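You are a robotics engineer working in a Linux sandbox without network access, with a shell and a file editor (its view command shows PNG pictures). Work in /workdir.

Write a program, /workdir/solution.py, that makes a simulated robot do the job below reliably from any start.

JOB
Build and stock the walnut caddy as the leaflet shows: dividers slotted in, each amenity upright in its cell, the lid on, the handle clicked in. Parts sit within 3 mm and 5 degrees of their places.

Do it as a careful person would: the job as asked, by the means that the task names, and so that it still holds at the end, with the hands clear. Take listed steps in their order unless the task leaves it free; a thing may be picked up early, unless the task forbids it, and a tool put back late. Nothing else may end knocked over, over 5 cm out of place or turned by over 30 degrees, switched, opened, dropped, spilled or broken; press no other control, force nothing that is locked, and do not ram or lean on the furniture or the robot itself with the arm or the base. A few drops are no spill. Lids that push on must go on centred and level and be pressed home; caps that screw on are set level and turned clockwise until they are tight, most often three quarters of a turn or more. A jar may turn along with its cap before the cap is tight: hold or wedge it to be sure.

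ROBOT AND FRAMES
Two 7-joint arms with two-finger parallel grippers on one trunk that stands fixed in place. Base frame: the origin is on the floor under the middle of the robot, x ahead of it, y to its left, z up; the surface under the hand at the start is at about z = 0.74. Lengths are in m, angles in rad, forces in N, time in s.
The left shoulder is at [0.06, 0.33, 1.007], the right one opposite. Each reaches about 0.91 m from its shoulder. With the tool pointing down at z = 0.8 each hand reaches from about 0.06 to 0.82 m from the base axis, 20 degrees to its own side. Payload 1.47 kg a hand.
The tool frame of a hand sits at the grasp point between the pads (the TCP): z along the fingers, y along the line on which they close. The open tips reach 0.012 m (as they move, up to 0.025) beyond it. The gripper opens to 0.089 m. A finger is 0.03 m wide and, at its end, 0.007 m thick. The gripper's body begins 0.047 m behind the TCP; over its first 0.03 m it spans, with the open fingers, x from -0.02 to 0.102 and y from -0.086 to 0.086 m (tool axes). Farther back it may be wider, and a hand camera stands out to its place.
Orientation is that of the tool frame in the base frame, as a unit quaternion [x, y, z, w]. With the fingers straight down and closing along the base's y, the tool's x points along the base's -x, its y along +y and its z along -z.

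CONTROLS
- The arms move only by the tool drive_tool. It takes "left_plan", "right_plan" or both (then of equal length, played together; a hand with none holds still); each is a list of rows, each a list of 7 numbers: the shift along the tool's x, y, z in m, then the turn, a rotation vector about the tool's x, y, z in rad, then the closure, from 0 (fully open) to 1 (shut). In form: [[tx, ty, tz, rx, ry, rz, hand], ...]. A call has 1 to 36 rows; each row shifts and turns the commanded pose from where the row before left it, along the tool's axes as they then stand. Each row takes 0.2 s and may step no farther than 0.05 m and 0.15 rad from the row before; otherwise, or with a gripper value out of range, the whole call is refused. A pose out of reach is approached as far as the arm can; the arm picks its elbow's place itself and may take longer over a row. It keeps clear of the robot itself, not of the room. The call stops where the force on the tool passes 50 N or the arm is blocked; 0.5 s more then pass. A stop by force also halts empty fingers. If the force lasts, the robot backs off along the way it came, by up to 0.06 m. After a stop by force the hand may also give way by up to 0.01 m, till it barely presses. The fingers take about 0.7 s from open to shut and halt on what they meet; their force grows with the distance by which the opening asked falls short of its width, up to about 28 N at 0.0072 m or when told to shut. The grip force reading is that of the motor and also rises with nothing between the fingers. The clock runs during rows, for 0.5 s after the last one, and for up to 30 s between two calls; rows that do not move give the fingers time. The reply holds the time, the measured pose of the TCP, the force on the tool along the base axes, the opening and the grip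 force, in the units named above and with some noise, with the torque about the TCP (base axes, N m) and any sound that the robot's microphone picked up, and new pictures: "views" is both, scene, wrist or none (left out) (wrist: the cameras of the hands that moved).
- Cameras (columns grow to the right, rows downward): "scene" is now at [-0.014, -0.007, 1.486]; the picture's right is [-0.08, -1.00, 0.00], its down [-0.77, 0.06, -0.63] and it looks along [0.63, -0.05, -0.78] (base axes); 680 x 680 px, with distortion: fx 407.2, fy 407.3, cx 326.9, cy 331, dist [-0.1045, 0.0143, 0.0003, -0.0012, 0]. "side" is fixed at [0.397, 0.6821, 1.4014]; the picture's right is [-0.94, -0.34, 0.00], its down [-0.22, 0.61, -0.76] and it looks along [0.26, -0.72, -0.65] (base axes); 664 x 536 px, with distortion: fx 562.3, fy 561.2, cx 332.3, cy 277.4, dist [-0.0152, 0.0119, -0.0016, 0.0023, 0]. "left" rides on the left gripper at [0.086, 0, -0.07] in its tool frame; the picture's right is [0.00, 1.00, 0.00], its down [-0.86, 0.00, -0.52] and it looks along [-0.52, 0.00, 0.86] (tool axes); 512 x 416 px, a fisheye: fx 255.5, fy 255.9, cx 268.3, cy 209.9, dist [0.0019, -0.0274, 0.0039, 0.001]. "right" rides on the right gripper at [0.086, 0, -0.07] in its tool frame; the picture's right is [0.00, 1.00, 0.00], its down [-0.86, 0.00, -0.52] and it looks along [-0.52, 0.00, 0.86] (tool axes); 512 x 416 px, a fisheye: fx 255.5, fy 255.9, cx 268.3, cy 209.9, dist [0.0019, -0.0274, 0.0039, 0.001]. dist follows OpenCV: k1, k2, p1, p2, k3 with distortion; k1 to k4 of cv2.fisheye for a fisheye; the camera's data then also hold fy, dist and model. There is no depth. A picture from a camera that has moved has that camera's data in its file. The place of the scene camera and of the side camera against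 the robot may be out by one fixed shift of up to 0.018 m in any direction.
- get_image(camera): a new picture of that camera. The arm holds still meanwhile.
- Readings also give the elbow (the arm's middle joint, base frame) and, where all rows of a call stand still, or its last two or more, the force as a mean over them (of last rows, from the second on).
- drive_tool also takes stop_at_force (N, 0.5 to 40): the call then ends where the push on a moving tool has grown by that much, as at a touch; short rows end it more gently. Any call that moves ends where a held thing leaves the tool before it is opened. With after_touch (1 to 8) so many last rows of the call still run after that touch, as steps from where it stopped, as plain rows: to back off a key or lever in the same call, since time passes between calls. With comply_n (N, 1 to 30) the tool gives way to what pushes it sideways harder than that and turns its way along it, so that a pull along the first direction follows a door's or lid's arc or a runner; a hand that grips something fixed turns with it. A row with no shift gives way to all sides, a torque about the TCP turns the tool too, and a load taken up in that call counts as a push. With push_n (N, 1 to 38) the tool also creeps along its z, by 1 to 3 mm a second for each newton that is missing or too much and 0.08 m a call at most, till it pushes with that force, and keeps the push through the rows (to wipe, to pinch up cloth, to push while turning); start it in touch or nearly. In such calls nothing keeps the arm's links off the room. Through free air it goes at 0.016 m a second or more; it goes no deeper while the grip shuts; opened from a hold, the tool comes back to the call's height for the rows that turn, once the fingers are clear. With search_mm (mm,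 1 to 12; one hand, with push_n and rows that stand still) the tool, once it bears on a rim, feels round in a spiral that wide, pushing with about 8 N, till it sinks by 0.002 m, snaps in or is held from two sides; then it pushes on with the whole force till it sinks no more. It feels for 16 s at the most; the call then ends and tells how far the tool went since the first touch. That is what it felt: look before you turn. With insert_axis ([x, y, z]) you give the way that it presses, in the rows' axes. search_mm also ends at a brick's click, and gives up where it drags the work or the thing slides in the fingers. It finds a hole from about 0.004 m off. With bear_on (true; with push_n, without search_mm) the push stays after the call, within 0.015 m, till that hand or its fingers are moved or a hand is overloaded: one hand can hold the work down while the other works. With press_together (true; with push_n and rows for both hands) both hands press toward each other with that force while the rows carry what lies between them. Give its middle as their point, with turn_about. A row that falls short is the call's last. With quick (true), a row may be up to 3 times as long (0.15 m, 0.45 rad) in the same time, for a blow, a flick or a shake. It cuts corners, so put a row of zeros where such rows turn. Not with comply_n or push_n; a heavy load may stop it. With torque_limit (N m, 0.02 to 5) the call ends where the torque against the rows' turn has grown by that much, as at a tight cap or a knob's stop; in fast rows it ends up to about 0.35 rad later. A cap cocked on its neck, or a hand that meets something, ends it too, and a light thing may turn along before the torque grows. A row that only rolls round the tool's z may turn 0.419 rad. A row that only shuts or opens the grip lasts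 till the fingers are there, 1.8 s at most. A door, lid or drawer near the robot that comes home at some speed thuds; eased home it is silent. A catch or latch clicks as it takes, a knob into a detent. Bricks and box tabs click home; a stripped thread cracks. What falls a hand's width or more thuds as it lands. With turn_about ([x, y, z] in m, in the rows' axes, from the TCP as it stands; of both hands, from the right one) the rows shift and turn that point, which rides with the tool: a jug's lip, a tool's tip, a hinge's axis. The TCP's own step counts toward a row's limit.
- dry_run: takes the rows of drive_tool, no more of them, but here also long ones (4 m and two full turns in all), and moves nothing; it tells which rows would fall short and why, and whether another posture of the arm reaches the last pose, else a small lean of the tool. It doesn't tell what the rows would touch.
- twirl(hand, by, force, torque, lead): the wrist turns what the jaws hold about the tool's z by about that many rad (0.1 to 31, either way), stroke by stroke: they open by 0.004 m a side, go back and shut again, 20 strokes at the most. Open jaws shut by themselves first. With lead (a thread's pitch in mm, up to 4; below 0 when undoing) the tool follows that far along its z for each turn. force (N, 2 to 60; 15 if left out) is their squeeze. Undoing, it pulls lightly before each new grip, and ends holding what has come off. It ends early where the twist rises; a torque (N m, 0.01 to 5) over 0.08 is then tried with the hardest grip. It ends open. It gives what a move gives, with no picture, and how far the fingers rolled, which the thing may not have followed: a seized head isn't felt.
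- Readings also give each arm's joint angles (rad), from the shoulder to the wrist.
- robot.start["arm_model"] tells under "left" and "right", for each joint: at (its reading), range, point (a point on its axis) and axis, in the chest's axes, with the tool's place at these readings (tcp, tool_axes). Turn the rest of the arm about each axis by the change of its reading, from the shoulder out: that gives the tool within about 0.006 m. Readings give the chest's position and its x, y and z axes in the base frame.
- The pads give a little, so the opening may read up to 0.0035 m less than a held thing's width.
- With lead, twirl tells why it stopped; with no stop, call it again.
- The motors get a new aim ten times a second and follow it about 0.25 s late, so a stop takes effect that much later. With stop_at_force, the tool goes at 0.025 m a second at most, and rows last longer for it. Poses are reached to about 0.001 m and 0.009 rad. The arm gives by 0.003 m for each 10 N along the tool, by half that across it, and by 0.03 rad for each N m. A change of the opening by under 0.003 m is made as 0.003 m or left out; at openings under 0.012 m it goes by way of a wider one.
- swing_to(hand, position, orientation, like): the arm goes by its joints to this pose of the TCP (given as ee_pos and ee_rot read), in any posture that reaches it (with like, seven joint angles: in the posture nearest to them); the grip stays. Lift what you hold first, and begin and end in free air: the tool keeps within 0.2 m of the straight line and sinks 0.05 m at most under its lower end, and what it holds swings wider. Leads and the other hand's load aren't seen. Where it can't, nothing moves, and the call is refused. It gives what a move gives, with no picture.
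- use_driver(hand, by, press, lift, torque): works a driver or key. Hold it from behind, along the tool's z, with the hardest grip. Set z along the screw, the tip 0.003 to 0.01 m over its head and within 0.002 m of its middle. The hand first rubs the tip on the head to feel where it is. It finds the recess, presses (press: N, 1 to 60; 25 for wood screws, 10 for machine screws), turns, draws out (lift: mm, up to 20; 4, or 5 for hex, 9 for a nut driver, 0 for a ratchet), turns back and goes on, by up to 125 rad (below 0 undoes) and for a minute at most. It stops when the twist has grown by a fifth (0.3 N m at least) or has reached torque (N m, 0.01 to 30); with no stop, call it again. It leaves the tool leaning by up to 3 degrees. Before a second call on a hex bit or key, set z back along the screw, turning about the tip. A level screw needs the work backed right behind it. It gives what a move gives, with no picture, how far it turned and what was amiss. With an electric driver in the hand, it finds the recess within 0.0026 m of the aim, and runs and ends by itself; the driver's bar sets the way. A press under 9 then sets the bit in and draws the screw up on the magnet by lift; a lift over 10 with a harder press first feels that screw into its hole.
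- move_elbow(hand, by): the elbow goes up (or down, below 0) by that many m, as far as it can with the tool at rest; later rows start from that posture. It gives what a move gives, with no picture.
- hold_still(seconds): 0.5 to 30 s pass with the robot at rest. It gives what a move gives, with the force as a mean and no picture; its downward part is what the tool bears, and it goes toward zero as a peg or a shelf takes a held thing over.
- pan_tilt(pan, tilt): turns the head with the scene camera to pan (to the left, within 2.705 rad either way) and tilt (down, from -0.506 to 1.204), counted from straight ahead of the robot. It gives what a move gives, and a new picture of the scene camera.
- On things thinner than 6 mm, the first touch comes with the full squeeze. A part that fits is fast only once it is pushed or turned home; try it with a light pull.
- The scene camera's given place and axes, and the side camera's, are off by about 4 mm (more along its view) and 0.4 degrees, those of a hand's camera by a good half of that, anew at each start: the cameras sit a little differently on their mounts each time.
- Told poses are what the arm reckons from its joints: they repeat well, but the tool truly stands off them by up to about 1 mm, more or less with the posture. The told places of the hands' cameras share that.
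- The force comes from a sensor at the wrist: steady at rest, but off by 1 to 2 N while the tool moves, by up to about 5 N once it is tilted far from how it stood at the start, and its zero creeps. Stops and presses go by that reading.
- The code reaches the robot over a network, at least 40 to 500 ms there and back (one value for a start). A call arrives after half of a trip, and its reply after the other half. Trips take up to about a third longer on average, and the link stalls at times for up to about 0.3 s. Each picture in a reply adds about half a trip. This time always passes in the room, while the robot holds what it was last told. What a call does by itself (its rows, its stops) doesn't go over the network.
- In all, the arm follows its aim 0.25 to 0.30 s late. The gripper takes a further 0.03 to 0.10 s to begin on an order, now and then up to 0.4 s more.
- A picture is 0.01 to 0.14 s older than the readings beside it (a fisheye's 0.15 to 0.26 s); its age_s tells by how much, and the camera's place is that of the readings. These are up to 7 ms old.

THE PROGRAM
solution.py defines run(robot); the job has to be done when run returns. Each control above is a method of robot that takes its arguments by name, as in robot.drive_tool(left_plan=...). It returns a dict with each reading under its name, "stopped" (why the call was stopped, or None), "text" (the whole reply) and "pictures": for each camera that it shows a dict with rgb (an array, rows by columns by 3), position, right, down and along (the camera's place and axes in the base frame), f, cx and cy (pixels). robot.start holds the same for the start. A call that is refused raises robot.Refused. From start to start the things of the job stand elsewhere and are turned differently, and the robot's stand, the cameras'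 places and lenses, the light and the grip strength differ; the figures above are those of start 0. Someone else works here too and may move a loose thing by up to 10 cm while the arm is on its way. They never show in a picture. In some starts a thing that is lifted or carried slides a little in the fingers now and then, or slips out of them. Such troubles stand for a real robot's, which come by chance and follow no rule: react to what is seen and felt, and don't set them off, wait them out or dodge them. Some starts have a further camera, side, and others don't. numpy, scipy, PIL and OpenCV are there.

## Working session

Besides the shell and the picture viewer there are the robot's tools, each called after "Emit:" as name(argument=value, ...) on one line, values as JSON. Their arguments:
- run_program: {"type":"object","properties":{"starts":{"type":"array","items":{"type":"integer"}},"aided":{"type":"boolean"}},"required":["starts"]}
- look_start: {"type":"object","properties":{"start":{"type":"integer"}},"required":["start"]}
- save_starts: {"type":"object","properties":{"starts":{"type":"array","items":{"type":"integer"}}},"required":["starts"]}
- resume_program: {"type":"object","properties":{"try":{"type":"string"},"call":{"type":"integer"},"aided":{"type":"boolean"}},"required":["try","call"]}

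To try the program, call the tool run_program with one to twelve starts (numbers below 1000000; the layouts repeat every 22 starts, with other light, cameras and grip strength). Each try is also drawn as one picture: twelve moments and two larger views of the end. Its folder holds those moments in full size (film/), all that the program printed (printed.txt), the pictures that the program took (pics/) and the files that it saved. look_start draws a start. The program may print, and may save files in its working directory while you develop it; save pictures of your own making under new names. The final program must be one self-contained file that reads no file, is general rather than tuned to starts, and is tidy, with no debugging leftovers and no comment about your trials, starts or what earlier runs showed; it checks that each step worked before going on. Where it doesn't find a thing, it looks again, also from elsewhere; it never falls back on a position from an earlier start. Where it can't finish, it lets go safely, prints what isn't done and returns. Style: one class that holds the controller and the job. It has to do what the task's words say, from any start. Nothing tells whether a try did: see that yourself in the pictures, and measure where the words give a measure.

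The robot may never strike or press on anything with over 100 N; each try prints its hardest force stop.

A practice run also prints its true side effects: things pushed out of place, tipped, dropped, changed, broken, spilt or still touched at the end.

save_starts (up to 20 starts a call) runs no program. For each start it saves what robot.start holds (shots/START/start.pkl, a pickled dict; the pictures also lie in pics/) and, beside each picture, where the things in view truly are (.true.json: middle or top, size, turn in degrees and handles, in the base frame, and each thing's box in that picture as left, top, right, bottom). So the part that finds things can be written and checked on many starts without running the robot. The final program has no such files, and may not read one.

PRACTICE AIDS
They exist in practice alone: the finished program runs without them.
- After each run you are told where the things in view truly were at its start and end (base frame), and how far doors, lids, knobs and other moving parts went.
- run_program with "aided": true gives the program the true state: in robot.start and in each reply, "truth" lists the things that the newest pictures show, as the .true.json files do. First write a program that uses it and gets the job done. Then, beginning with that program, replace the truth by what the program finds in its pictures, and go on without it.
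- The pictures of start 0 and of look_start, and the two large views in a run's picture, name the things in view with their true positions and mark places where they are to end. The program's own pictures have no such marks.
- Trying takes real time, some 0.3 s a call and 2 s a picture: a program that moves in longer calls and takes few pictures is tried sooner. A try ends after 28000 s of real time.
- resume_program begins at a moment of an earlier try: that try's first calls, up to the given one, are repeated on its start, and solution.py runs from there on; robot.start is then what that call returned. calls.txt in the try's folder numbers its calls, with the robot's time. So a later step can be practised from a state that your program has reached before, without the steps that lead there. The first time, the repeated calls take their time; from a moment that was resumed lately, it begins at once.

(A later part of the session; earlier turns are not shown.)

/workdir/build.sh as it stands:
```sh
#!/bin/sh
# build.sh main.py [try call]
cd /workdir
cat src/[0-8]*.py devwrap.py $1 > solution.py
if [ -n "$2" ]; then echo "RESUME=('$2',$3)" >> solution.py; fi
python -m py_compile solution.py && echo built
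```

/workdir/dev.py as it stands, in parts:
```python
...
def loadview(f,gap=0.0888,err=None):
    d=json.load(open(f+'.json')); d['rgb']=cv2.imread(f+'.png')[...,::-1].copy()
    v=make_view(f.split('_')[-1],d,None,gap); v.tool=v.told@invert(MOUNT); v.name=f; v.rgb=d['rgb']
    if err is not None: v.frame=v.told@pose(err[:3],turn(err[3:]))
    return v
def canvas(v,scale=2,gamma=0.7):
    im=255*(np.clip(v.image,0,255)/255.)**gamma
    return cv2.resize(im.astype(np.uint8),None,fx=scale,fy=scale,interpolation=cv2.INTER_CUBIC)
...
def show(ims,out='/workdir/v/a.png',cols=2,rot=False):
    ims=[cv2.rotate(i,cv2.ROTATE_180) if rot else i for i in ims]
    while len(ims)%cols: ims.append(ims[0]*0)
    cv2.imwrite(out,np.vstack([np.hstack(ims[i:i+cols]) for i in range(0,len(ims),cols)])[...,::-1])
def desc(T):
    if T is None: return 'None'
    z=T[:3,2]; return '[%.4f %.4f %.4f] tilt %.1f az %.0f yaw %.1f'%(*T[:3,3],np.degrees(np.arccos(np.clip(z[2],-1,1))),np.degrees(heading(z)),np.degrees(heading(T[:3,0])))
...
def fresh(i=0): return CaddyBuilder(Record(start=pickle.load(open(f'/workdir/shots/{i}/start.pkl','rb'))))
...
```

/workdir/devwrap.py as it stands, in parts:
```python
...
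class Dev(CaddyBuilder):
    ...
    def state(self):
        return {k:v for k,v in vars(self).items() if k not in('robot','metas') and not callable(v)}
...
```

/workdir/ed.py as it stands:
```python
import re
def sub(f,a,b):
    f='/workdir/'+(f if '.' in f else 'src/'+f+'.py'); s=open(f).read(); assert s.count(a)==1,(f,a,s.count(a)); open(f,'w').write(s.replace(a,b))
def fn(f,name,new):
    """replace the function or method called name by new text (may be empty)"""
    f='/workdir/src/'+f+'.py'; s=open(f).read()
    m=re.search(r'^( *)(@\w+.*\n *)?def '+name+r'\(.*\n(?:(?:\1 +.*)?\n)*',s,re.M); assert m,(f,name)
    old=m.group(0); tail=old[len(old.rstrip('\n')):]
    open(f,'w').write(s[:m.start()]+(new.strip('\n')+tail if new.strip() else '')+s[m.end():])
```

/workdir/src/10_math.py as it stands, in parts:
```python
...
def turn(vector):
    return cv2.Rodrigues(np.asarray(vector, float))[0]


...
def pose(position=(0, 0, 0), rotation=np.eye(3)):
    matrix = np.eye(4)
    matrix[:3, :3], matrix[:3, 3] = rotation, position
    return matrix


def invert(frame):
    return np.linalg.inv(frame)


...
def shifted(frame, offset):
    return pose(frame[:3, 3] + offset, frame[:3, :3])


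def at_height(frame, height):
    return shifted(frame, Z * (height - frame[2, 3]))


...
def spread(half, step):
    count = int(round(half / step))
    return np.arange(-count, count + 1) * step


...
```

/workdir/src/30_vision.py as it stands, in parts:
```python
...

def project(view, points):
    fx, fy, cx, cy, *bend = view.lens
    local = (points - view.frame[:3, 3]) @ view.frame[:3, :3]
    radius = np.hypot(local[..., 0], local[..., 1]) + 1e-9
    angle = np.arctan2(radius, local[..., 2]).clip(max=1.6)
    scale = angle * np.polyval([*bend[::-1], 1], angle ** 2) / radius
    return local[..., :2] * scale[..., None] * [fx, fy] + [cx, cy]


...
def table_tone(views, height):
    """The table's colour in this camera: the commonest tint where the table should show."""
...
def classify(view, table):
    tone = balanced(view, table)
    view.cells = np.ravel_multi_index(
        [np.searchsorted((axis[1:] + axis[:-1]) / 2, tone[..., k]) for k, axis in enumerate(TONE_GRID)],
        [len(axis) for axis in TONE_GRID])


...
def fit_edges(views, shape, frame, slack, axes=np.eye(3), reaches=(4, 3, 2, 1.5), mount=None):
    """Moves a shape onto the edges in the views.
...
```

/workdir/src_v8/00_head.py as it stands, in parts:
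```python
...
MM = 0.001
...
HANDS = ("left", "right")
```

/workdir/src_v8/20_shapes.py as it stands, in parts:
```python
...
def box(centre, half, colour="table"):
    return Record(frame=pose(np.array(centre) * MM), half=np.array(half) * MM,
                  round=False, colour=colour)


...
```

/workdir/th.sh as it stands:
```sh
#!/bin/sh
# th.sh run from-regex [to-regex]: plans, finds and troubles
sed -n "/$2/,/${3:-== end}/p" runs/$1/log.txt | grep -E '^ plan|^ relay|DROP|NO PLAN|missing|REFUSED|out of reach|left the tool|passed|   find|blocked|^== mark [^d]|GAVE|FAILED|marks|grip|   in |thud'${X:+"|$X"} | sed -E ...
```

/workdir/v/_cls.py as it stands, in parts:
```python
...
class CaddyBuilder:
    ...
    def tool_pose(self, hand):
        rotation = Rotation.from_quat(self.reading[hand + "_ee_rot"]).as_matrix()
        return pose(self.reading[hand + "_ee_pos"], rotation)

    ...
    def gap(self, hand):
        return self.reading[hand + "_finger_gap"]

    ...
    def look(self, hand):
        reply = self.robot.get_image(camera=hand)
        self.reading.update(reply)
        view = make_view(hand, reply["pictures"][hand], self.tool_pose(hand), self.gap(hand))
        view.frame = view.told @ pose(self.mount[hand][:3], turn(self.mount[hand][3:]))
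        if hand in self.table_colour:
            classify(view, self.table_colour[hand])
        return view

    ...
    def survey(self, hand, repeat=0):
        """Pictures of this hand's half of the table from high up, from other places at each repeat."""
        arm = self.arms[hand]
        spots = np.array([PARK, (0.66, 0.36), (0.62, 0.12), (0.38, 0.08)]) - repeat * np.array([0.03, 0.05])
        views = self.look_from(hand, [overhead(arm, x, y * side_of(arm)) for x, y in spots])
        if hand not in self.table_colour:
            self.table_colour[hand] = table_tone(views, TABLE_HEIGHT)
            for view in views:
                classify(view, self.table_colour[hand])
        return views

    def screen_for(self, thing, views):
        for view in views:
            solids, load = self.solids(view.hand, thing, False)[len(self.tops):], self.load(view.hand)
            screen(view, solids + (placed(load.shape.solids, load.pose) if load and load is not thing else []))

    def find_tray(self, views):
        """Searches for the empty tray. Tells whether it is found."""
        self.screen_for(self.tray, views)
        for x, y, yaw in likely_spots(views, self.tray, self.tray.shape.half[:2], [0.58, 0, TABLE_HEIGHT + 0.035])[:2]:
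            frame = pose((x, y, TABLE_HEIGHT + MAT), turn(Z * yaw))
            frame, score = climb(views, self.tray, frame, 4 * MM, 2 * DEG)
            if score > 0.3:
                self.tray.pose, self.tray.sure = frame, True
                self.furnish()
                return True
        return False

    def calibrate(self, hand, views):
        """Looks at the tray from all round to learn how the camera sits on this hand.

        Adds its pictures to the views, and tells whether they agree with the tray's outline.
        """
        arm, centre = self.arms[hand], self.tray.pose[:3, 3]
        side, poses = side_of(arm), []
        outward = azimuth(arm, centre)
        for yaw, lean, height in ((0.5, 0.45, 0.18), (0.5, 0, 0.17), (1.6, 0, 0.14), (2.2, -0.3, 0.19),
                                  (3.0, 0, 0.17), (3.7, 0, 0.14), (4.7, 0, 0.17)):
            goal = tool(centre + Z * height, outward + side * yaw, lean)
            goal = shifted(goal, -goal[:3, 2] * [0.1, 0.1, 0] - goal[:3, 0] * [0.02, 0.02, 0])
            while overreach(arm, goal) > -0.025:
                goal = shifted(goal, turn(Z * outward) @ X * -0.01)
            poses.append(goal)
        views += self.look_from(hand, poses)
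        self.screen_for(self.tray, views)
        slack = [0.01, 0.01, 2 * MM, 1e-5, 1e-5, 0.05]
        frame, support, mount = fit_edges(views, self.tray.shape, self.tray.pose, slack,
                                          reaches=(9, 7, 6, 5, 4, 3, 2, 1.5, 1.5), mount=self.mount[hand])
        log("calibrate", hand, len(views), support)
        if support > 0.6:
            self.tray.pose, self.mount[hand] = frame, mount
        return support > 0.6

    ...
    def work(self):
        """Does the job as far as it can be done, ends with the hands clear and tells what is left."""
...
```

```bash
cd /workdir && cat > cal.py <<'EOF'
from dev import *
import dev; dev.log=lambda *a:None
def first_views(d):
    fs=[f[:-5] for f in sorted(glob.glob(d+'/pics/*.json'),key=lambda f:int(os.path.basename(f).split('_')[0])) if '/000_' not in f and '.true' not in f][:22]
    return {h:[loadview(f) for f in fs if f.endswith(h)] for h in HANDS}
j=fresh()
def old(vs,start):
    j.tray.pose=start; j.screen_for(j.tray,vs)
    return fit_edges(vs,j.tray.shape,start,[0.01,0.01,2*MM,1e-5,1e-5,0.05],reaches=(9,7,6,5,4,3,2,1.5,1.5),mount=np.zeros(6))
def new(vs,start):
    j.tray.pose=start; j.screen_for(j.tray,vs)
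    f,s,m=fit_edges(vs,j.tray.shape,start,[0.01,0.01,1e-5,1e-5,1e-5,0.05],reaches=(14,12,10,8,7,6,5,4,3),mount=np.zeros(6))
    j.screen_for(j.tray,vs)
    return fit_edges(vs,j.tray.shape,f,[0.01,0.01,2*MM,1e-5,1e-5,0.05],reaches=(4,3,2,1.5,1.5),mount=m)
if __name__=='__main__':
    rng=np.random.default_rng(int(sys.argv[1]))
    for d in sorted(glob.glob('runs/028_*'))[int(sys.argv[1])%2::2]:
        V=first_views(d)
        for h in HANDS:
            vs=V[h]; tone=table_tone(vs[:4],0.74)
            for v in vs: classify(v,tone)
            j.tops=[box((570,0,690),(400,900,50))]; j.fixtures=[]; j.leaflet.pose=None
            assert j.find_tray(vs[:4]); start=j.tray.pose
            f,s,m=new(vs,start); true=[v.frame.copy() for v in vs]
            row='%s %s z%.4f s%.2f m%s |'%(d[-3:],h[0],f[2,3],s,(m*1000).round(0))
            for k in range(3):
                e=rng.normal(size=6)*[.003,.003,.003,.008,.008,.008]; e[2]=[-.011,.011,0][k]
                for fit in (old,new):
                    for v,t in zip(vs,true): v.told=v.frame=t@invert(pose(e[:3],turn(e[3:])))
                    g,s2,_=fit(vs,shifted(at_height(f,0.752),[.003,-.003,0]))
                    row+=' %s %.1f/%.2f'%(fit.__name__[0],np.linalg.norm((g-f)[:3,3])*1000,s2)
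            print(row,flush=True)
EOF
(timeout 550 python cal.py 0 > v/c0.txt 2>&1 &) ; timeout 550 python cal.py 1 > v/c1.txt 2>&1; sleep 5; cat v/c0.txt v/c1.txt
```

```text
130 l z0.7518 s0.92 m[ 0.  1. -3. -7.  1.  1.] | o 0.2/0.92 n 0.1/0.93 o 1.2/0.56 n 5.6/0.58 o 1.1/0.75 n 0.1/0.92
130 r z0.7519 s0.91 m[ 4. -2. -3.  1.  1. -0.] | o 0.2/0.91 n 0.2/0.91 o 4.2/0.58 n 0.2/0.91 o 0.0/0.91 n 0.0/0.91
132 l z0.7513 s0.93 m[-1.  0. -2. -5. -0. -0.] | o 0.7/0.68 n 0.2/0.93 o 4.9/0.59 n 3.9/0.69 o 6.5/0.87 n 0.0/0.93
132 r z0.7513 s0.93 m[-1. -1.  0. -0. -4.  1.] | o 2.8/0.52 n 0.3/0.93 o 5.4/0.56 n 0.2/0.93 o 5.5/0.61 n 0.0/0.93
134 l z0.7516 s0.93 m[-0. -2.  0. -3. -1.  1.] | o 0.2/0.93 n 0.2/0.93 o 1.3/0.59 n 6.2/0.62 o 0.5/0.88 n 0.1/0.93
134 r z0.7517 s0.93 m[ 3.  1. -4. -1.  1. -1.] | o 4.6/0.56 n 0.2/0.92 o 4.0/0.65 n 0.3/0.93 o 0.1/0.92 n 0.1/0.93
136 l z0.7520 s0.92 m[-2.  0. -1. -2.  1. -3.] | o 5.2/0.58 n 0.2/0.92 o 7.2/0.51 n 5.8/0.60 o 0.0/0.92 n 0.0/0.92
136 r z0.7519 s0.91 m[-2.  1.  2. -6.  6.  1.] | o 0.2/0.91 n 0.2/0.91 o 4.5/0.59 n 4.5/0.63 o 0.1/0.90 n 0.1/0.91
138 l z0.7518 s0.92 m[-3. -0.  4. -1.  0.  2.] | o 0.3/0.93 n 0.3/0.93 o 3.3/0.61 n 2.8/0.63 o 6.2/0.89 n 0.1/0.93
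138 r z0.7520 s0.93 m[ 2.  2.  0. -3.  1.  3.] | o 0.2/0.93 n 0.2/0.93 o 3.6/0.60 n 3.4/0.62 o 0.0/0.93 n 0.0/0.93
140 l z0.7511 s0.93 m[-2.  1. -2. -3.  2. -1.] | o 11.5/0.90 n 0.1/0.93 o 2.3/0.64 n 2.1/0.65 o 0.0/0.93 n 0.0/0.93
140 r z0.7518 s0.92 m[ 2.  2. -1. -1. -1.  2.] | o 0.2/0.92 n 0.2/0.92 o 2.4/0.60 n 0.3/0.92 o 0.1/0.92 n 0.0/0.92
131 l z0.7519 s0.93 m[-3.  0.  2. -1.  1. -1.] | o 0.3/0.93 n 0.3/0.93 o 4.9/0.59 n 5.5/0.57 o 0.0/0.93 n 0.0/0.93
131 r z0.7520 s0.92 m[ 2.  1. -4.  2.  5. -3.] | o 0.1/0.92 n 0.1/0.92 o 11.6/0.56 n 4.3/0.57 o 6.1/0.72 n 0.1/0.92
133 l z0.7513 s0.93 m[-0. -1.  7. -8.  1.  4.] | o 11.3/0.77 n 0.3/0.93 o 5.5/0.57 n 0.1/0.93 o 4.2/0.89 n 0.2/0.93
133 r z0.7510 s0.90 m[-1.  0. -5. -5.  3. -0.] | o 12.0/0.87 n 0.1/0.90 o 3.7/0.56 n 3.2/0.55 o 0.1/0.90 n 0.0/0.91
135 l z0.7514 s0.92 m[-0.  1. -5. -2.  0. -2.] | o 0.1/0.92 n 0.1/0.92 o 6.0/0.59 n 1.6/0.59 o 0.1/0.92 n 0.1/0.92
135 r z0.7516 s0.82 m[ 2.  2.  4. -2.  2.  1.] | o 0.5/0.90 n 0.5/0.91 o 3.9/0.56 n 0.2/0.91 o 0.3/0.91 n 0.3/0.91
137 l z0.7512 s0.93 m[-1. -1.  3. -9. -1.  7.] | o 0.3/0.93 n 0.3/0.93 o 4.7/0.63 n 0.1/0.93 o 5.2/0.67 n 0.0/0.93
137 r z0.7524 s0.92 m[-1.  0. -2. -5.  2.  0.] | o 0.2/0.92 n 0.2/0.92 o 4.0/0.62 n 2.2/0.80 o 0.1/0.92 n 0.1/0.92
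139 l z0.7517 s0.93 m[ 1. -1. -1.  0. -2.  2.] | o 10.4/0.87 n 0.2/0.93 o 5.9/0.55 n 0.2/0.93 o 0.0/0.93 n 0.0/0.93
139 r z0.7516 s0.93 m[ 2.  2.  4.  4.  2. -6.] | o 0.3/0.93 n 0.3/0.93 o 4.2/0.64 n 0.2/0.93 o 0.1/0.92 n 0.1/0.93
141 l z0.7515 s0.93 m[-1.  1. -3. -3.  5. -2.] | o 3.9/0.50 n 0.2/0.93 o 4.8/0.61 n 0.3/0.93 o 0.2/0.93 n 0.2/0.93
141 r z0.7516 s0.92 m[  2.  -2. -10.  -4.  -1.  -1.] | o 1.5/0.52 n 0.8/0.90 o 0.3/0.92 n 0.3/0.92 o 0.2/0.92 n 0.2/0.92
```

```bash
cd /workdir && python - <<'EOF'
from ed import sub, fn
sub('30_vision','''def project(view, points):''','''def set_mount(views, mount):
    """Corrects the told places of a hand camera by its error on the hand: a shift and a turn."""
    for view in views:
        view.frame = view.told @ pose(mount[:3], turn(mount[3:]))


def project(view, points):''')
sub('30_vision','''            for view in views:
                view.frame = view.told @ pose(state[6:9], turn(state[9:12]))
''','''            set_mount(views, state[6:12])
''')
sub('55_look','''        view.frame = view.told @ pose(self.mount[hand][:3], turn(self.mount[hand][3:]))
''','''        set_mount([view], self.mount[hand])
''')
sub('55_look','''    def calibrate(self, hand, views):''','''    def fit_mount(self, views, depth):
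        """Fits the tray and the camera's error on its hand, beginning with this error along its view.

        The tray's height, which such an error mimics, is set free only at the end.
        """
        frame, mount = self.tray.pose, np.array([0, 0, depth, 0, 0, 0])
        for rise, reaches in ((1e-5, (14, 12, 10, 8, 7, 6, 5, 4, 3)), (2 * MM, (4, 3, 2, 1.5, 1.5))):
            set_mount(views, mount)
            self.screen_for(self.tray, views)
            frame, support, mount = fit_edges(views, self.tray.shape, frame, [0.01, 0.01, rise, 1e-5, 1e-5, 0.05],
                                              reaches=reaches, mount=mount)
        return frame, support, mount

    def calibrate(self, hand, views):''')
sub('55_look','''        self.screen_for(self.tray, views)
        slack = [0.01, 0.01, 2 * MM, 1e-5, 1e-5, 0.05]
        frame, support, mount = fit_edges(views, self.tray.shape, self.tray.pose, slack,
                                          reaches=(9, 7, 6, 5, 4, 3, 2, 1.5, 1.5), mount=self.mount[hand])
        log("calibrate", hand, len(views), support)
        if support > 0.6:
            self.tray.pose, self.mount[hand] = frame, mount
        return support > 0.6
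''','''        fits = [self.fit_mount(views, depth) for depth in spread(0.014, 0.007)]
        frame, support, mount = max(fits, key=lambda fit: fit[1])
        log("calibrate", hand, len(views), desc(frame), [round(fit[1], 2) for fit in fits])
        if support > 0.65:
            self.tray.pose, self.mount[hand] = frame, mount
            set_mount(views, mount)
        return support > 0.65
''')
EOF
python - <<'EOF'
s=open('/workdir/cal.py').read()
a=s.index('def new('); b=s.index("if __name__")
s=s[:a]+'''def new(vs,start):
    j.tray.pose=start
    f,s,m=max([j.fit_mount(vs,d) for d in spread(0.014,0.007)],key=lambda f:f[1]); set_mount(vs,m); return f,s,m
'''+s[b:]
s=s.replace('for fit in (old,new)','for fit in (new,)').replace('[-.011,.011,0][k]','[-.015,.015,.007][k]').replace('at_height(f,0.752)','at_height(f,0.752+[0,0,.003][k])').replace("print(row,flush=True)","print(row,round(time.process_time()),flush=True)")
open('/workdir/cal.py','w').write(s)
EOF
(timeout 560 python cal.py 0 > v/c0.txt 2>&1 &) ; timeout 560 python cal.py 1 > v/c1.txt 2>&1; sleep 5; cat v/c0.txt v/c1.txt
```

```text
130 l z0.7518 s0.92 m[ 0.  1. -3. -7.  1.  1.] | n 0.2/0.93 n 0.3/0.93 n 0.5/0.92 96
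130 r z0.7519 s0.91 m[ 4. -2. -3.  1.  1. -0.] | n 0.3/0.91 n 0.3/0.91 n 0.5/0.91 196
132 l z0.7513 s0.93 m[-1.  0. -2. -5. -0. -0.] | n 0.3/0.93 n 0.3/0.93 n 0.4/0.93 276
132 r z0.7513 s0.93 m[-1. -1.  0. -0. -4.  1.] | n 0.3/0.93 n 0.3/0.93 n 0.4/0.93 333
134 l z0.7516 s0.93 m[-0. -2.  0. -3. -1.  1.] | n 0.3/0.93 n 0.2/0.93 n 0.3/0.93 461
131 l z0.7519 s0.93 m[-3.  0.  2. -1.  1. -1.] | n 0.3/0.93 n 0.2/0.93 n 0.4/0.93 97
131 r z0.7520 s0.92 m[ 2.  1. -4.  2.  5. -3.] | n 0.2/0.92 n 0.4/0.92 n 0.5/0.92 192
133 l z0.7513 s0.93 m[-0. -1.  7. -8.  1.  4.] | n 0.4/0.93 n 0.2/0.93 n 0.2/0.93 268
133 r z0.7510 s0.90 m[-1.  0. -5. -5.  3. -0.] | n 0.2/0.90 n 0.4/0.90 n 0.5/0.90 333
135 l z0.7514 s0.92 m[-0.  1. -5. -2.  0. -2.] | n 0.2/0.92 n 0.4/0.92 n 0.5/0.92 459
135 r z0.7515 s0.91 m[ 2.  2.  5. -2.  2.  2.] | n 0.4/0.91 n 0.2/0.91 n 0.3/0.91 554
```

```bash
cd /workdir && python - <<'EOF'
from ed import sub, fn
sub('55_look','''        fits = [self.fit_mount(views, depth) for depth in spread(0.014, 0.007)]
        frame, support, mount = max(fits, key=lambda fit: fit[1])
''','''        fits = []
        for depth in (0, 7, -7, 14, -14):
            fits.append(self.fit_mount(views, depth * MM))
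            if fits[-1][1] > 0.88:
                break
        frame, support, mount = max(fits, key=lambda fit: fit[1])
''')
EOF
cat > seq.py <<'EOF'
"""seq.py RUN from to [step]: thumbnails of the program's pictures"""
from dev import *
d='runs/'+sys.argv[1]
fs=[f[:-5] for f in sorted(glob.glob(d+'/pics/*.json'),key=lambda f:int(os.path.basename(f).split('_')[0])) if '/000_' not in f and '.true' not in f]
calls=[l.split() for l in open(d+'/calls.txt') if 'get_image' in l]
ims=[]
for f,c in list(zip(fs,calls)):
    if int(sys.argv[2])<=int(c[0])<=int(sys.argv[3]):
        v=loadview(f); im=cv2.rotate(cv2.resize(canvas(v,1),(240,195),interpolation=cv2.INTER_AREA),cv2.ROTATE_180)
        cv2.putText(im,c[0]+v.hand[0],(3,16),0,0.6,(0,255,255),2); ims.append(im)
print(len(ims)); show(ims[::int(sys.argv[4]) if len(sys.argv)>4 else 1],cols=8)
EOF
python seq.py 028_start130 170 481
```

```text
61
```

View /workdir/v/a.png

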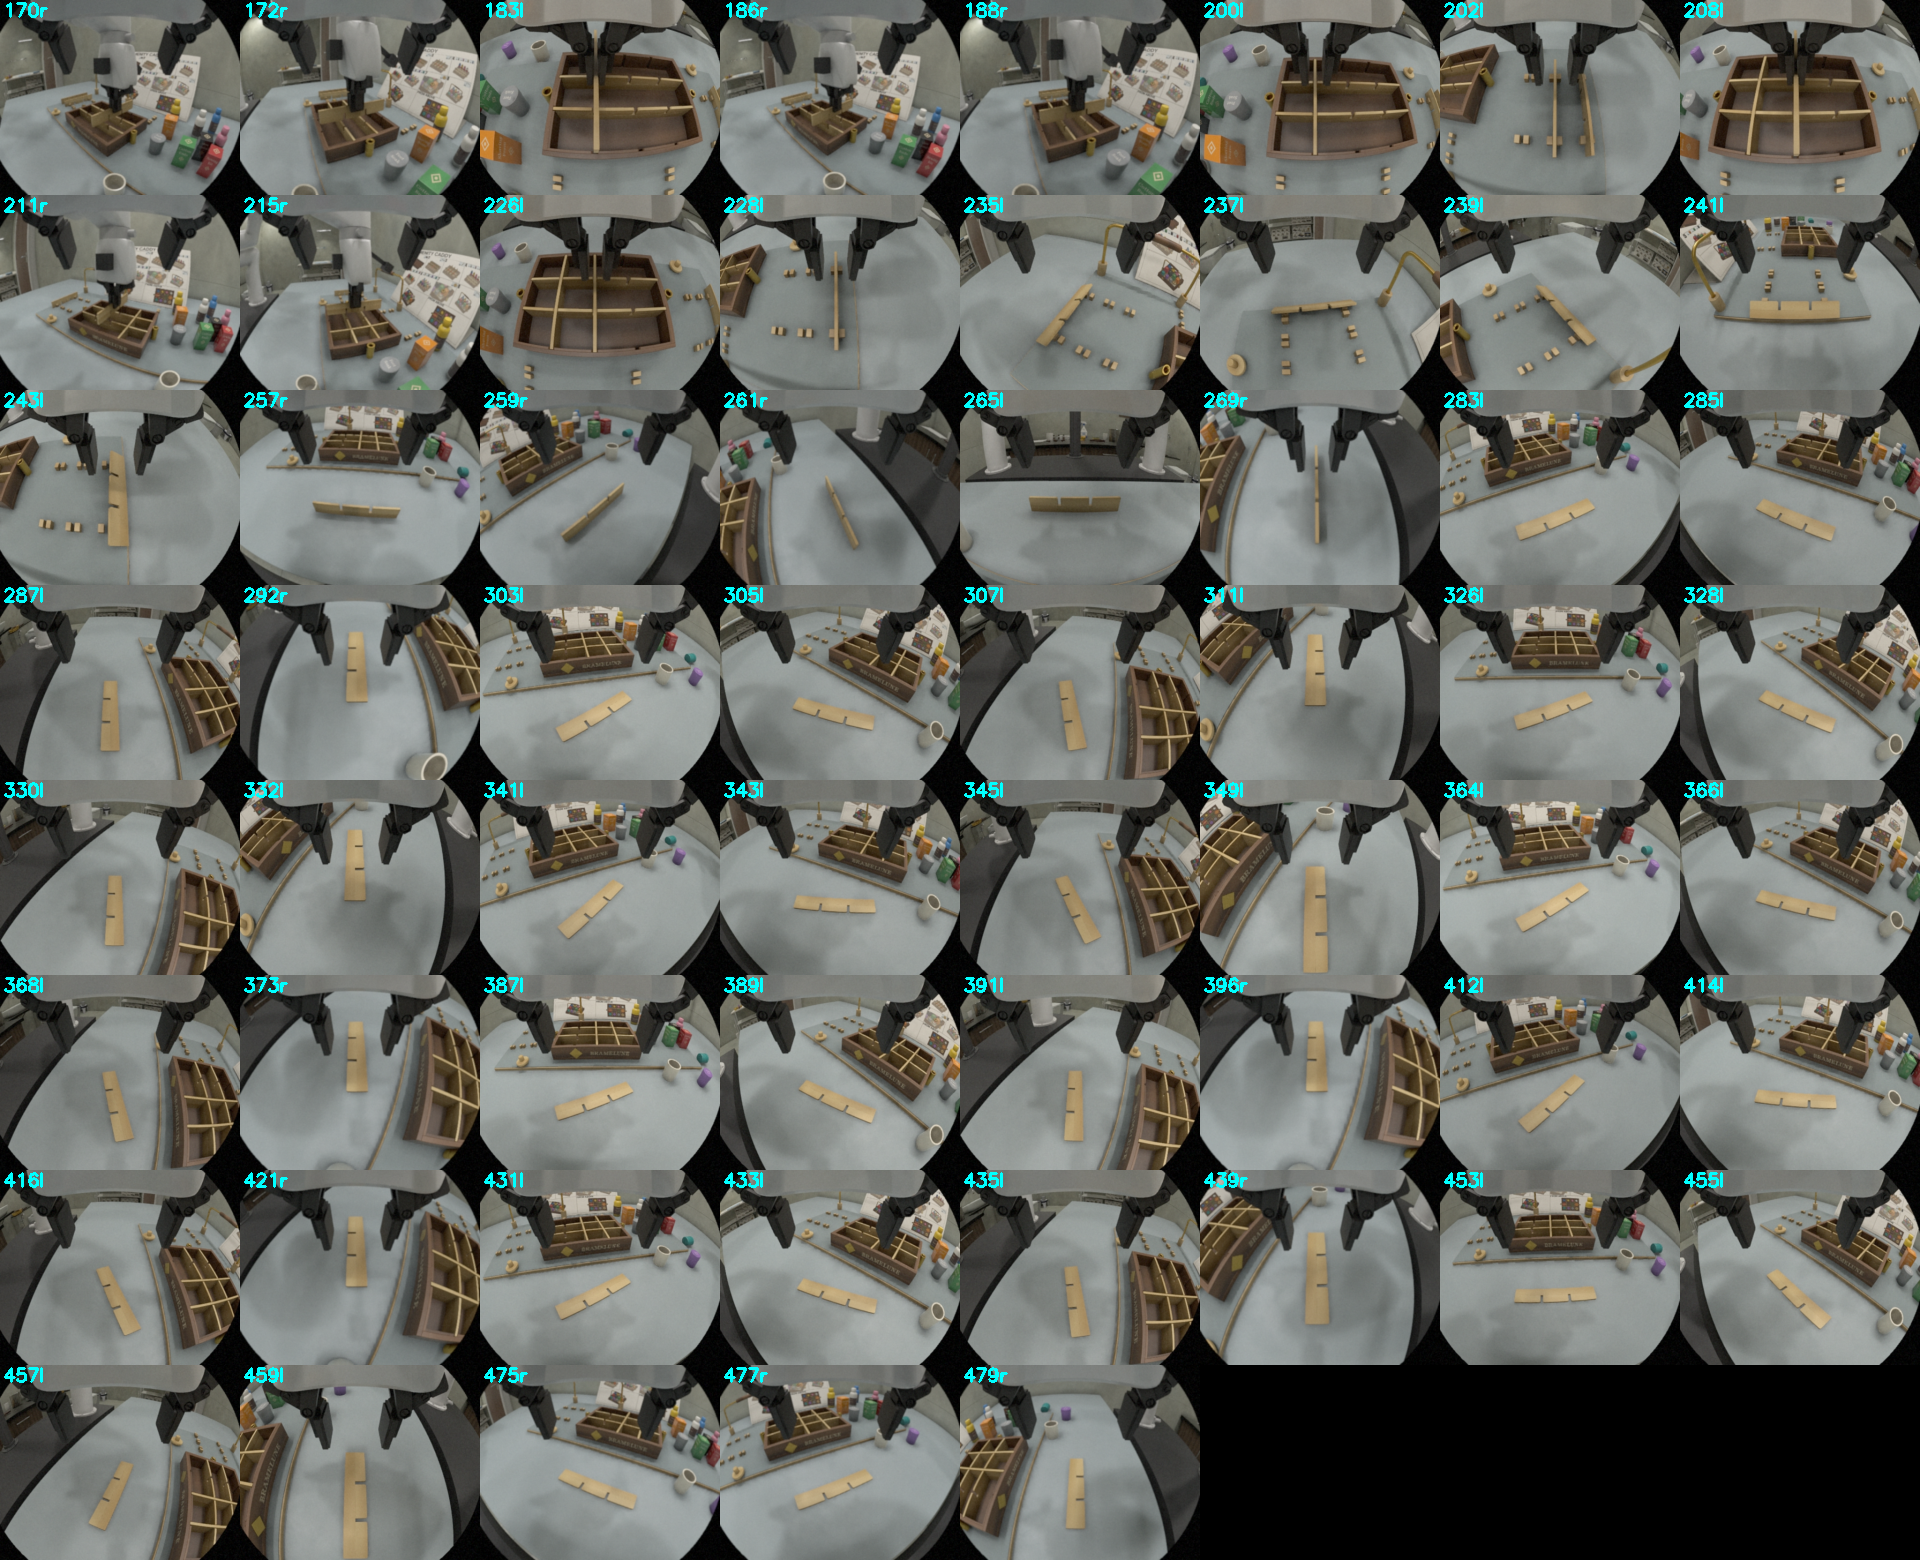

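```bash
cd /workdir && sed -n '276,345p' runs/028_start130/calls.txt | awk '{printf "%s:%s:%s ", $1,$2,substr($4,1,1)}'; echo; grep "== mark" runs/029_start130/log.txt | head -7; cat > m12.py <<'EOF'
def main(j):
    j.take_stock=j.get_bearings=lambda *a:None
    j.parked=set(); j.aim={h:j.tool_pose(h) for h in HANDS}; j.asked_gap={h:j.gap(h) for h in HANDS}
    t=j.dividers[4]; t.pose=pose((0.35,0.0,0.74),turn(Z*np.pi/2)); t.sure=False; t.tries=3
    j.steps=j.dividers
    mark=j.mark
    def stop(tag): mark(tag); raise RuntimeError('enough')
    j.mark=stop
    j.work()
    print('tries',[t.tries for t in j.steps])
EOF
```

```text
276:697.9:d 277:699.7:d 278:701.8:d 279:704.8:d 280:708.2:s 281:711.3:s 282:714.5:d 283:714.9:g 284:718.2:d 285:718.5:g 286:722.2:d 287:722.5:g 288:728.9:d 289:731.9:s 290:738.4:s 291:741.6:d 292:742.0:g 293:745.1:d 294:748.8:d 295:750.6:d 296:752.6:d 297:754.6:d 298:756.6:d 299:759.3:d 300:764.9:s 301:768.0:s 302:771.2:d 303:771.6:g 304:774.9:d 305:775.3:g 306:779.0:d 307:779.3:g 308:786.5:d 309:791.3:s 310:794.5:d 311:794.9:g 312:797.6:d 313:801.3:d 314:803.1:d 315:805.1:d 316:810.5:d 317:812.7:d 318:818.2:d 319:819.7:d 320:822.9:d 321:824.5:d 322:826.6:d 323:829.7:d 324:836.2:s 325:839.1:d 326:839.5:g 327:842.8:d 328:843.1:g 329:846.8:d 330:847.1:g 331:856.2:d 332:856.6:g 333:859.3:d 334:863.0:d 335:864.9:d 336:866.4:d 337:868.5:d 338:871.5:d 339:878.6:s 340:881.7:d 341:882.1:g 342:885.4:d 343:885.7:g 344:889.4:d 345:889.8:g 
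== mark stock call 55 t106 cpu 83
== mark long divider call 105 t274 cpu 97
== mark long divider call 129 t331 cpu 98
== mark short divider call 160 t405 cpu 99
== mark short divider call 182 t454 cpu 101
== mark short divider call 208 t516 cpu 102
== mark mouth rinse call 224 t557 cpu 103
```

```bash
cd /workdir && cp runs/029_start130/state_182.pkl runs/028_start130/state_280.pkl && ./build.sh m12.py 028_start130 281
```

```text
built
```

Emit:
resume_program(try="028_start130", call=281, aided=true)

```text
start 130: the program ran to its end; ended at 1193 s after 178 calls; force stops 0; side effects: none; picture: runs/030_start130/film.png
truly, at the start (base frame, m): long divider middle [0.68, -0.015, 0.767], turned -90.0 degrees; long divider middle [0.718, -0.015, 0.767], turned -90.0 degrees; short divider middle [0.605, 0.295, 0.767], turned 0.0 degrees; short divider middle [0.605, 0.25, 0.767], turned 0.0 degrees; short divider middle [0.605, 0.205, 0.767], turned 0.0 degrees; mouth rinse middle [0.764, -0.321, 0.798], turned -56.0 degrees; hair balm middle [0.734, -0.166, 0.798], turned 85.0 degrees; bath foam middle [0.638, -0.339, 0.798], turned 54.0 degrees; hand cream middle [0.702, -0.263, 0.798], turned 13.0 degrees; sewing kit carton middle [0.569, -0.322, 0.785], turned -97.0 degrees; shoe sponge carton middle [0.624, -0.263, 0.785], turned -172.0 degrees; cotton buds carton middle [0.569, -0.25, 0.785], turned -87.0 degrees; shaving foam carton middle [0.65, -0.178, 0.785], turned -82.0 degrees; face scrub pot middle [0.493, -0.392, 0.758], turned 177.0 degrees; body butter pot middle [0.392, -0.3, 0.763], turned 71.0 degrees; foot soak pot middle [0.569, -0.178, 0.775], turned -90.0 degrees
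truly, at the end (base frame, m): long divider middle [0.532, 0.005, 0.777], turned -90.0 degrees; long divider middle [0.584, 0.005, 0.777], turned -90.0 degrees; short divider middle [0.558, 0.057, 0.777], turned 0.0 degrees; short divider middle [0.558, 0.005, 0.777], turned 0.0 degrees; short divider middle [0.558, -0.046, 0.777], turned 0.0 degrees; mouth rinse middle [0.764, -0.321, 0.798], turned -56.0 degrees; hair balm middle [0.734, -0.166, 0.798], turned 85.0 degrees; bath foam middle [0.638, -0.339, 0.798], turned 54.0 degrees; hand cream middle [0.702, -0.263, 0.798], turned 13.0 degrees; sewing kit carton middle [0.569, -0.322, 0.785], turned -97.0 degrees; shoe sponge carton middle [0.614, -0.291, 0.785], turned -174.0 degrees; cotton buds carton middle [0.569, -0.25, 0.785], turned -87.0 degrees; shaving foam carton middle [0.65, -0.178, 0.785], turned -82.0 degrees; face scrub pot middle [0.493, -0.392, 0.758], turned 177.0 degrees; body butter pot middle [0.392, -0.3, 0.763], turned 71.0 degrees; foot soak pot middle [0.569, -0.178, 0.775], turned -90.0 degrees
Stopped: enough
The caddy is built and stocked.
tries [1, 1, 1, 1, 10]
```

```bash
cd /workdir && cp final_028.py solution.py; N=50 X="track|   load|slot|tipping" ./th.sh 030_start130 "#282"; echo; sed -n '/^ plan/,$p' runs/030_start130/log.txt | sed -E 's/stopped in row [0-9]+ \((left|right) hand\): the force on the tool changed[^|]*got/STOP/g' | head -14 | cut -c1-220
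```

```text
find SD 3 [.329 .000 .741] tilt 19.0 yaw 90.6 0.86
find SD 3 [.327 -.000 .742] tilt 89.8 yaw 89.8 1.39
marks 5.20 .2096462
plan SD relay r (sl0 w5.5 r3.2)>(sl45 w3.4 r30.0) c2.2 g22
track SD [.327 .000 .742] tilt 90.0 yaw 90.1 1.26 moved [ 0.2 0.3 -0.1]
grip 0.03 27.9 [-0.2 0.2 2.9] [ .365 .117 -2.15]
#298 t761 r [.397, -.038, .855] gap 0.0 20.7 stopped in row 7 (right hand): the held thing left the tool; the commanded pose is no
find SD 3 [.349 -.000 .742] tilt 89.9 yaw -64.4 1.31
marks 5.40 .2237505
plan SD relay r (sl0 w5.0 r3.3)>(sl45 w3.4 r30.0) c2.4 g22
track SD [.349 .000 .742] tilt 89.9 yaw -64.0 1.25 moved [-0.1 0.7 -0.1]
grip 0.03 27.5 [-0.4 -0.7 4.3] [ .516 .965 -2.12]
#322 t829 r [.384, -.037, .772] gap 0.0 20.5 stopped in row 6 (right hand): the held thing left the tool; the commanded pose is no
find SD 3 [.349 -.000 .743] tilt 89.2 yaw 115.8 1.36
marks 5.17 .2456119
plan SD relay r (sl1 w5.0 r3.8)>(sl45 w3.4 r30.0) c3.7 g22
track SD [.349 .000 .743] tilt 89.8 yaw 115.9 1.28 moved [ 0.8 0.8 -0.1]
grip 0.03 28.1 [ 0.2 -0.2 0.4] [-.395 .724 -3.38]
in [0. 0. 0.] [ 0.8 0.2 -0. ]
find SD 3 [.350 .001 .742] tilt 89.7 yaw 115.3 1.3
marks 5.73 .2262081
plan SD relay l (sl0 w5.9 r3.0)>(sl45 w3.4 r30.0) c2.6 g22
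track SD [.349 .001 .742] tilt 89.6 yaw 115.4 1.27 moved [-0.7 0.1 0. ]
grip 0.03 28.1 [-1.4 -0.6 3.1] [ .115 -.132 -2.72 ]
in [0. 0. 0.] [-0.6 -0.7 -0.1]
find SD 3 [.349 -.000 .742] tilt 90.0 yaw -64.8 1.37
marks 5.60 .2418887
plan SD relay r (sl0 w5.0 r3.2)>(sl45 w3.4 r30.0) c5.0 g22
track SD [.349 .000 .742] tilt 89.8 yaw -64.5 1.26 moved [ 0. 1.1 -0.1]
grip 0.03 27.3 [0.4 0.4 2.9] [ .347 0.33 -1.81]
#389 t1017 r [.384, -.037, .788] gap .010 3.1 stopped in row 5 (right hand): the held thing left the tool; the commanded pose is n
find SD 3 [.347 -.002 .742] tilt 89.4 yaw -61.3 1.3
marks 5.09 .1824321
plan SD aside l (sl0 w2.9 r3.2)>(sl0 w2.5 r3.0) c1.0 g22
track SD [.348 -.002 .742] tilt 89.8 yaw -61.2 1.26 moved [ 0.2 0.2 -0.1]
grip 0.03 28.2 [-0.3 -0.9 1.8] [ .874 -.779 -2.69]
in [0. 0. 0.] [ 2.1 -1.7 0.1]
find SD 3 [.306 -.001 .742] tilt 89.6 yaw 90.2 1.36
marks 3.93 .2195436
plan SD relay r (sl0 w2.5 r3.4)>(sl45 w0.4 r30.0) c3.5 g22
track SD [.307 -.001 .742] tilt 89.6 yaw 90.2 1.27 moved [0.2 0.2 0. ]
grip 0.03 28.1 [ 0. -0.7 2.9] [ .295 .405 -2.62]
relay l (sl47 w3.5 r20.8)>(sl15 w3.6 r4.1) c2.4 g22
load left 1 shift [-1.3 0.1 -0.1] turn [-0.3 -0.2 0.3] [1.14 1.11]
grip .003 26.1 [-0.3 -1.2 0.2] [ .558 -.001 -.110]
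load right 2 shift [-0.2 -0.4 0.6] turn [ 0.1 0.1 -0.1] [0.89 0.89]
tipping 0 0.01
slot 0 1 [-0.4 -0. -0.4]
track SD [.558 .056 .761] tilt 0.0 yaw 179.8 0.91 moved [ 0.3 -0.5 0. ]
== mark SD call 457 t1185 cpu 32

 plan short divider relay r (sl0 w5.5 r3.2)>(sl45 w3.4 r30.0) c2.2 g22
  #289 t735 drive l [0.3484, -0.0215, 1.0293] e[-1.2 -1.1 -0.7|-0 -3 -1] F [-1.0, -0.7, -0.1] T [0.11, -0.16, -0.02] gap 0.0889 0.1   
  #290 t738 swing l [0.3992, 0.4196, 1.0299]  F [-0.5, -0.9, -0.2] T [0.15, -0.1, 0.02] gap 0.0889 0.0   
  #291 t745 swing r [0.3423, -0.0499, 1.0298]  F [0.2, -0.1, 0.2] T [0.01, 0.02, 0.01] gap 0.014 0.1   
  #292 t748 drive r [0.3416, -0.0499, 0.8282] e[-0.7 0.2 0.4|-2 0 0] F [0.1, -0.3, 0.1] T [0.04, -0.01, 0.01] gap 0.0519 0.0   
   track short divider [0.3273 0.0002 0.7425] tilt 90.0 az 0 yaw 90.1 1.26 moved [ 0.2  0.3 -0.1]
  #294 t751 drive r [0.3417, -0.0496, 0.7981] e[-0.6 0.3 0.6|2 3 -3] F [-0.1, -0.2, 0.1] T [0.03, -0.03, 0.0] gap 0.0519 0.0   
  #295 t755 drive r [0.3423, -0.0496, 0.7642] e[-0.0 0.3 0.7|2 3 -3] F [0.3, -0.2, 0.5] T [0.03, 0.03, 0.01] gap 0.0519 0.0   
  #296 t757 drive r [0.3427, -0.0498, 0.7653] e[0.4 0.1 1.8|2 -3 -3] F [-0.2, 0.2, 2.9] T [0.22, 0.01, 0.01] gap 0.03 27.9   
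   grip 0.03 27.9 [-0.2  0.2  2.9] [ 0.3659  0.1179 -2.1569]
  #297 t759 drive r [0.342, -0.0501, 0.788] e[-0.3 -0.2 0.5|0 -1 -3] F [0.0, -0.1, 0.0] T [0.01, -0.01, 0.0] gap 0.03 28.1   
  #298 t761 drive r [0.3972, -0.0384, 0.8551] e[-102.7 -22.1 -121.2|-394 400 -966] F [-0.8, 0.3, 0.3] T [-0.06, -0.12, -0.03] gap 0.0 20.7 stopped in row 7 (right hand): the held thing left the tool; the commanded pose i
  #299 t763 drive r [0.3837, -0.0465, 0.9132] e[0.2 -0.6 0.2|-0 3 -4] F [-0.4, 0.1, 0.3] T [-0.03, -0.07, -0.01] gap 0.0 20.2   
  #300 t765 drive r [0.384, -0.0464, 1.0301] e[0.5 -0.5 0.1|-0 3 -4] F [-0.6, 0.1, 0.3] T [-0.02, -0.09, -0.02] gap 0.0 20.5   
```

```bash
cd /workdir && for r in '#31[5-9]|#32[0-3]' '#33[5-9]|#34[0-4]' '#38[2-9]'; do grep -E "$r" runs/030_start130/log.txt | sed -E 's/stopped in row [0-9]+ \((left|right) hand\): the force on the tool changed[^|]*got/STOP/g' | cut -c1-170; echo; done; grep -h -A1 "^ plan.*relay" runs/0[12]*/log.txt | grep -c "^ plan"; grep -h "^ relay" runs/0[12]*/log.txt | wc -l
```

```text
  #315 t811 drive r [0.3849, -0.0375, 0.7643] e[0.1 0.6 1.0|-4 0 -2] F [0.0, -0.3, 0.1] T [0.04, -0.01, 0.0] gap 0.0519 0.0   
  #316 t813 drive r [0.3853, -0.0371, 0.7652] e[0.5 1.0 1.9|-5 1 -2] F [-0.4, -0.7, 4.3] T [0.06, 0.13, 0.05] gap 0.03 27.5   
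  #317 t815 drive r [0.3845, -0.0376, 0.7884] e[-0.3 0.5 1.1|-4 0 -2] F [0.1, -0.1, 0.1] T [0.01, 0.0, 0.01] gap 0.03 27.6   
  #318 t819 drive r [0.499, -0.0164, 0.9768] e[-0.4 -0.1 0.5|3 1 -2] F [-1.8, 1.1, 0.2] T [-0.14, -0.24, -0.18] gap 0.03 28.0   
  #319 t822 drive r [0.499, -0.0164, 0.9769] e[-0.4 -0.1 0.6|3 1 -2] F [-1.8, 1.1, 0.2] T [-0.15, -0.22, -0.17] gap 0.03 28.0   
  #320 t826 drive r [0.3852, -0.0372, 0.7899] e[-0.1 -0.1 0.7|-2 -3 1] F [0.0, -0.3, 0.3] T [0.04, -0.02, 0.0] gap 0.03 27.6   
  #321 t827 drive r [0.3855, -0.0373, 0.7828] e[0.2 -0.2 0.6|-2 -3 1] F [0.0, -0.5, 0.1] T [0.08, -0.02, 0.01] gap 0.03 27.4   
  #322 t829 drive r [0.3848, -0.0372, 0.7729] e[-0.4 -0.2 10.7|-2 -3 1] F [-0.1, -0.2, 0.5] T [0.04, -0.03, 0.0] gap 0.0 20.5 stopped in row 6 (right hand): the held thin
  #323 t831 drive r [0.3848, -0.037, 0.833] e[0.1 0.2 0.1|0 0 0] F [-0.4, -0.1, 0.2] T [0.03, -0.06, 0.0] gap 0.0 20.1   

  #335 t866 swing r [0.3852, -0.0383, 1.0306]  F [0.0, -0.3, 0.1] T [0.05, -0.02, 0.01] gap 0.0 20.0   
  #336 t869 drive r [0.3852, -0.0386, 0.8282] e[-0.2 -0.5 -0.3|3 0 4] F [0.2, -0.3, 0.4] T [0.06, 0.02, 0.0] gap 0.0519 0.0   
  #338 t872 drive r [0.3847, -0.0375, 0.7986] e[-0.7 0.1 0.0|-3 1 -0] F [0.3, -0.3, 0.3] T [0.05, 0.03, 0.01] gap 0.0519 0.0   
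  #339 t876 drive r [0.385, -0.0369, 0.7651] e[-0.3 0.7 0.5|-3 1 -0] F [0.2, -0.2, 0.2] T [0.04, 0.02, 0.01] gap 0.0519 0.0   
  #340 t878 drive r [0.3849, -0.0369, 0.7652] e[-0.4 0.7 0.6|-3 1 -0] F [0.2, -0.2, 0.4] T [0.04, 0.02, 0.0] gap 0.03 28.1   
  #341 t880 drive r [0.3849, -0.0372, 0.789] e[-0.4 0.4 0.4|-3 1 -0] F [-0.2, -0.2, 0.1] T [0.02, -0.05, 0.0] gap 0.03 28.8   
  #342 t884 drive r [0.4988, -0.0154, 0.976] e[-0.4 0.0 0.6|0 1 3] F [-1.6, 1.2, 0.4] T [-0.17, -0.21, -0.16] gap 0.03 28.2   
  #343 t886 drive r [0.4987, -0.0153, 0.976] e[-0.5 0.1 0.6|0 2 1] F [-1.7, 1.2, 0.3] T [-0.17, -0.22, -0.18] gap 0.03 28.0   
  #344 t890 drive r [0.3845, -0.0372, 0.7775] e[-0.4 -0.3 0.3|2 -4 -6] F [0.1, -0.6, 0.3] T [0.09, -0.01, 0.0] gap 0.03 28.0   

  #382 t997 swing l [0.4004, 0.4196, 1.0298]  F [-0.8, -1.3, -0.2] T [0.2, -0.14, 0.04] gap 0.0889 0.1   
  #383 t1003 swing r [0.3842, -0.0388, 1.03]  F [0.2, -0.3, 0.4] T [0.05, 0.01, 0.0] gap 0.0347 0.2   
  #384 t1006 drive r [0.3848, -0.0392, 0.8281] e[0.2 -0.1 0.5|-1 -3 -1] F [0.2, -0.4, 0.5] T [0.07, 0.0, 0.0] gap 0.0519 0.1   
  #386 t1009 drive r [0.3847, -0.0383, 0.7978] e[-0.1 -0.2 0.6|-3 0 3] F [0.2, -0.4, 0.6] T [0.06, 0.01, 0.0] gap 0.0519 0.0   
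  #387 t1013 drive r [0.3851, -0.0375, 0.7641] e[0.2 0.5 0.9|-3 0 3] F [0.0, 0.0, 0.5] T [0.01, -0.01, 0.0] gap 0.0519 0.1   
  #388 t1015 drive r [0.3852, -0.0377, 0.7654] e[0.3 0.3 2.2|-3 0 3] F [0.4, 0.4, 2.9] T [-0.02, -0.03, 0.02] gap 0.03 27.3   
  #389 t1017 drive r [0.3847, -0.0376, 0.7885] e[-0.2 0.4 1.3|-3 0 3] F [-0.2, -0.1, 0.3] T [0.01, -0.06, 0.0] gap 0.0105 3.1 stopped in row 5 (right hand): the held thin

17
12
```

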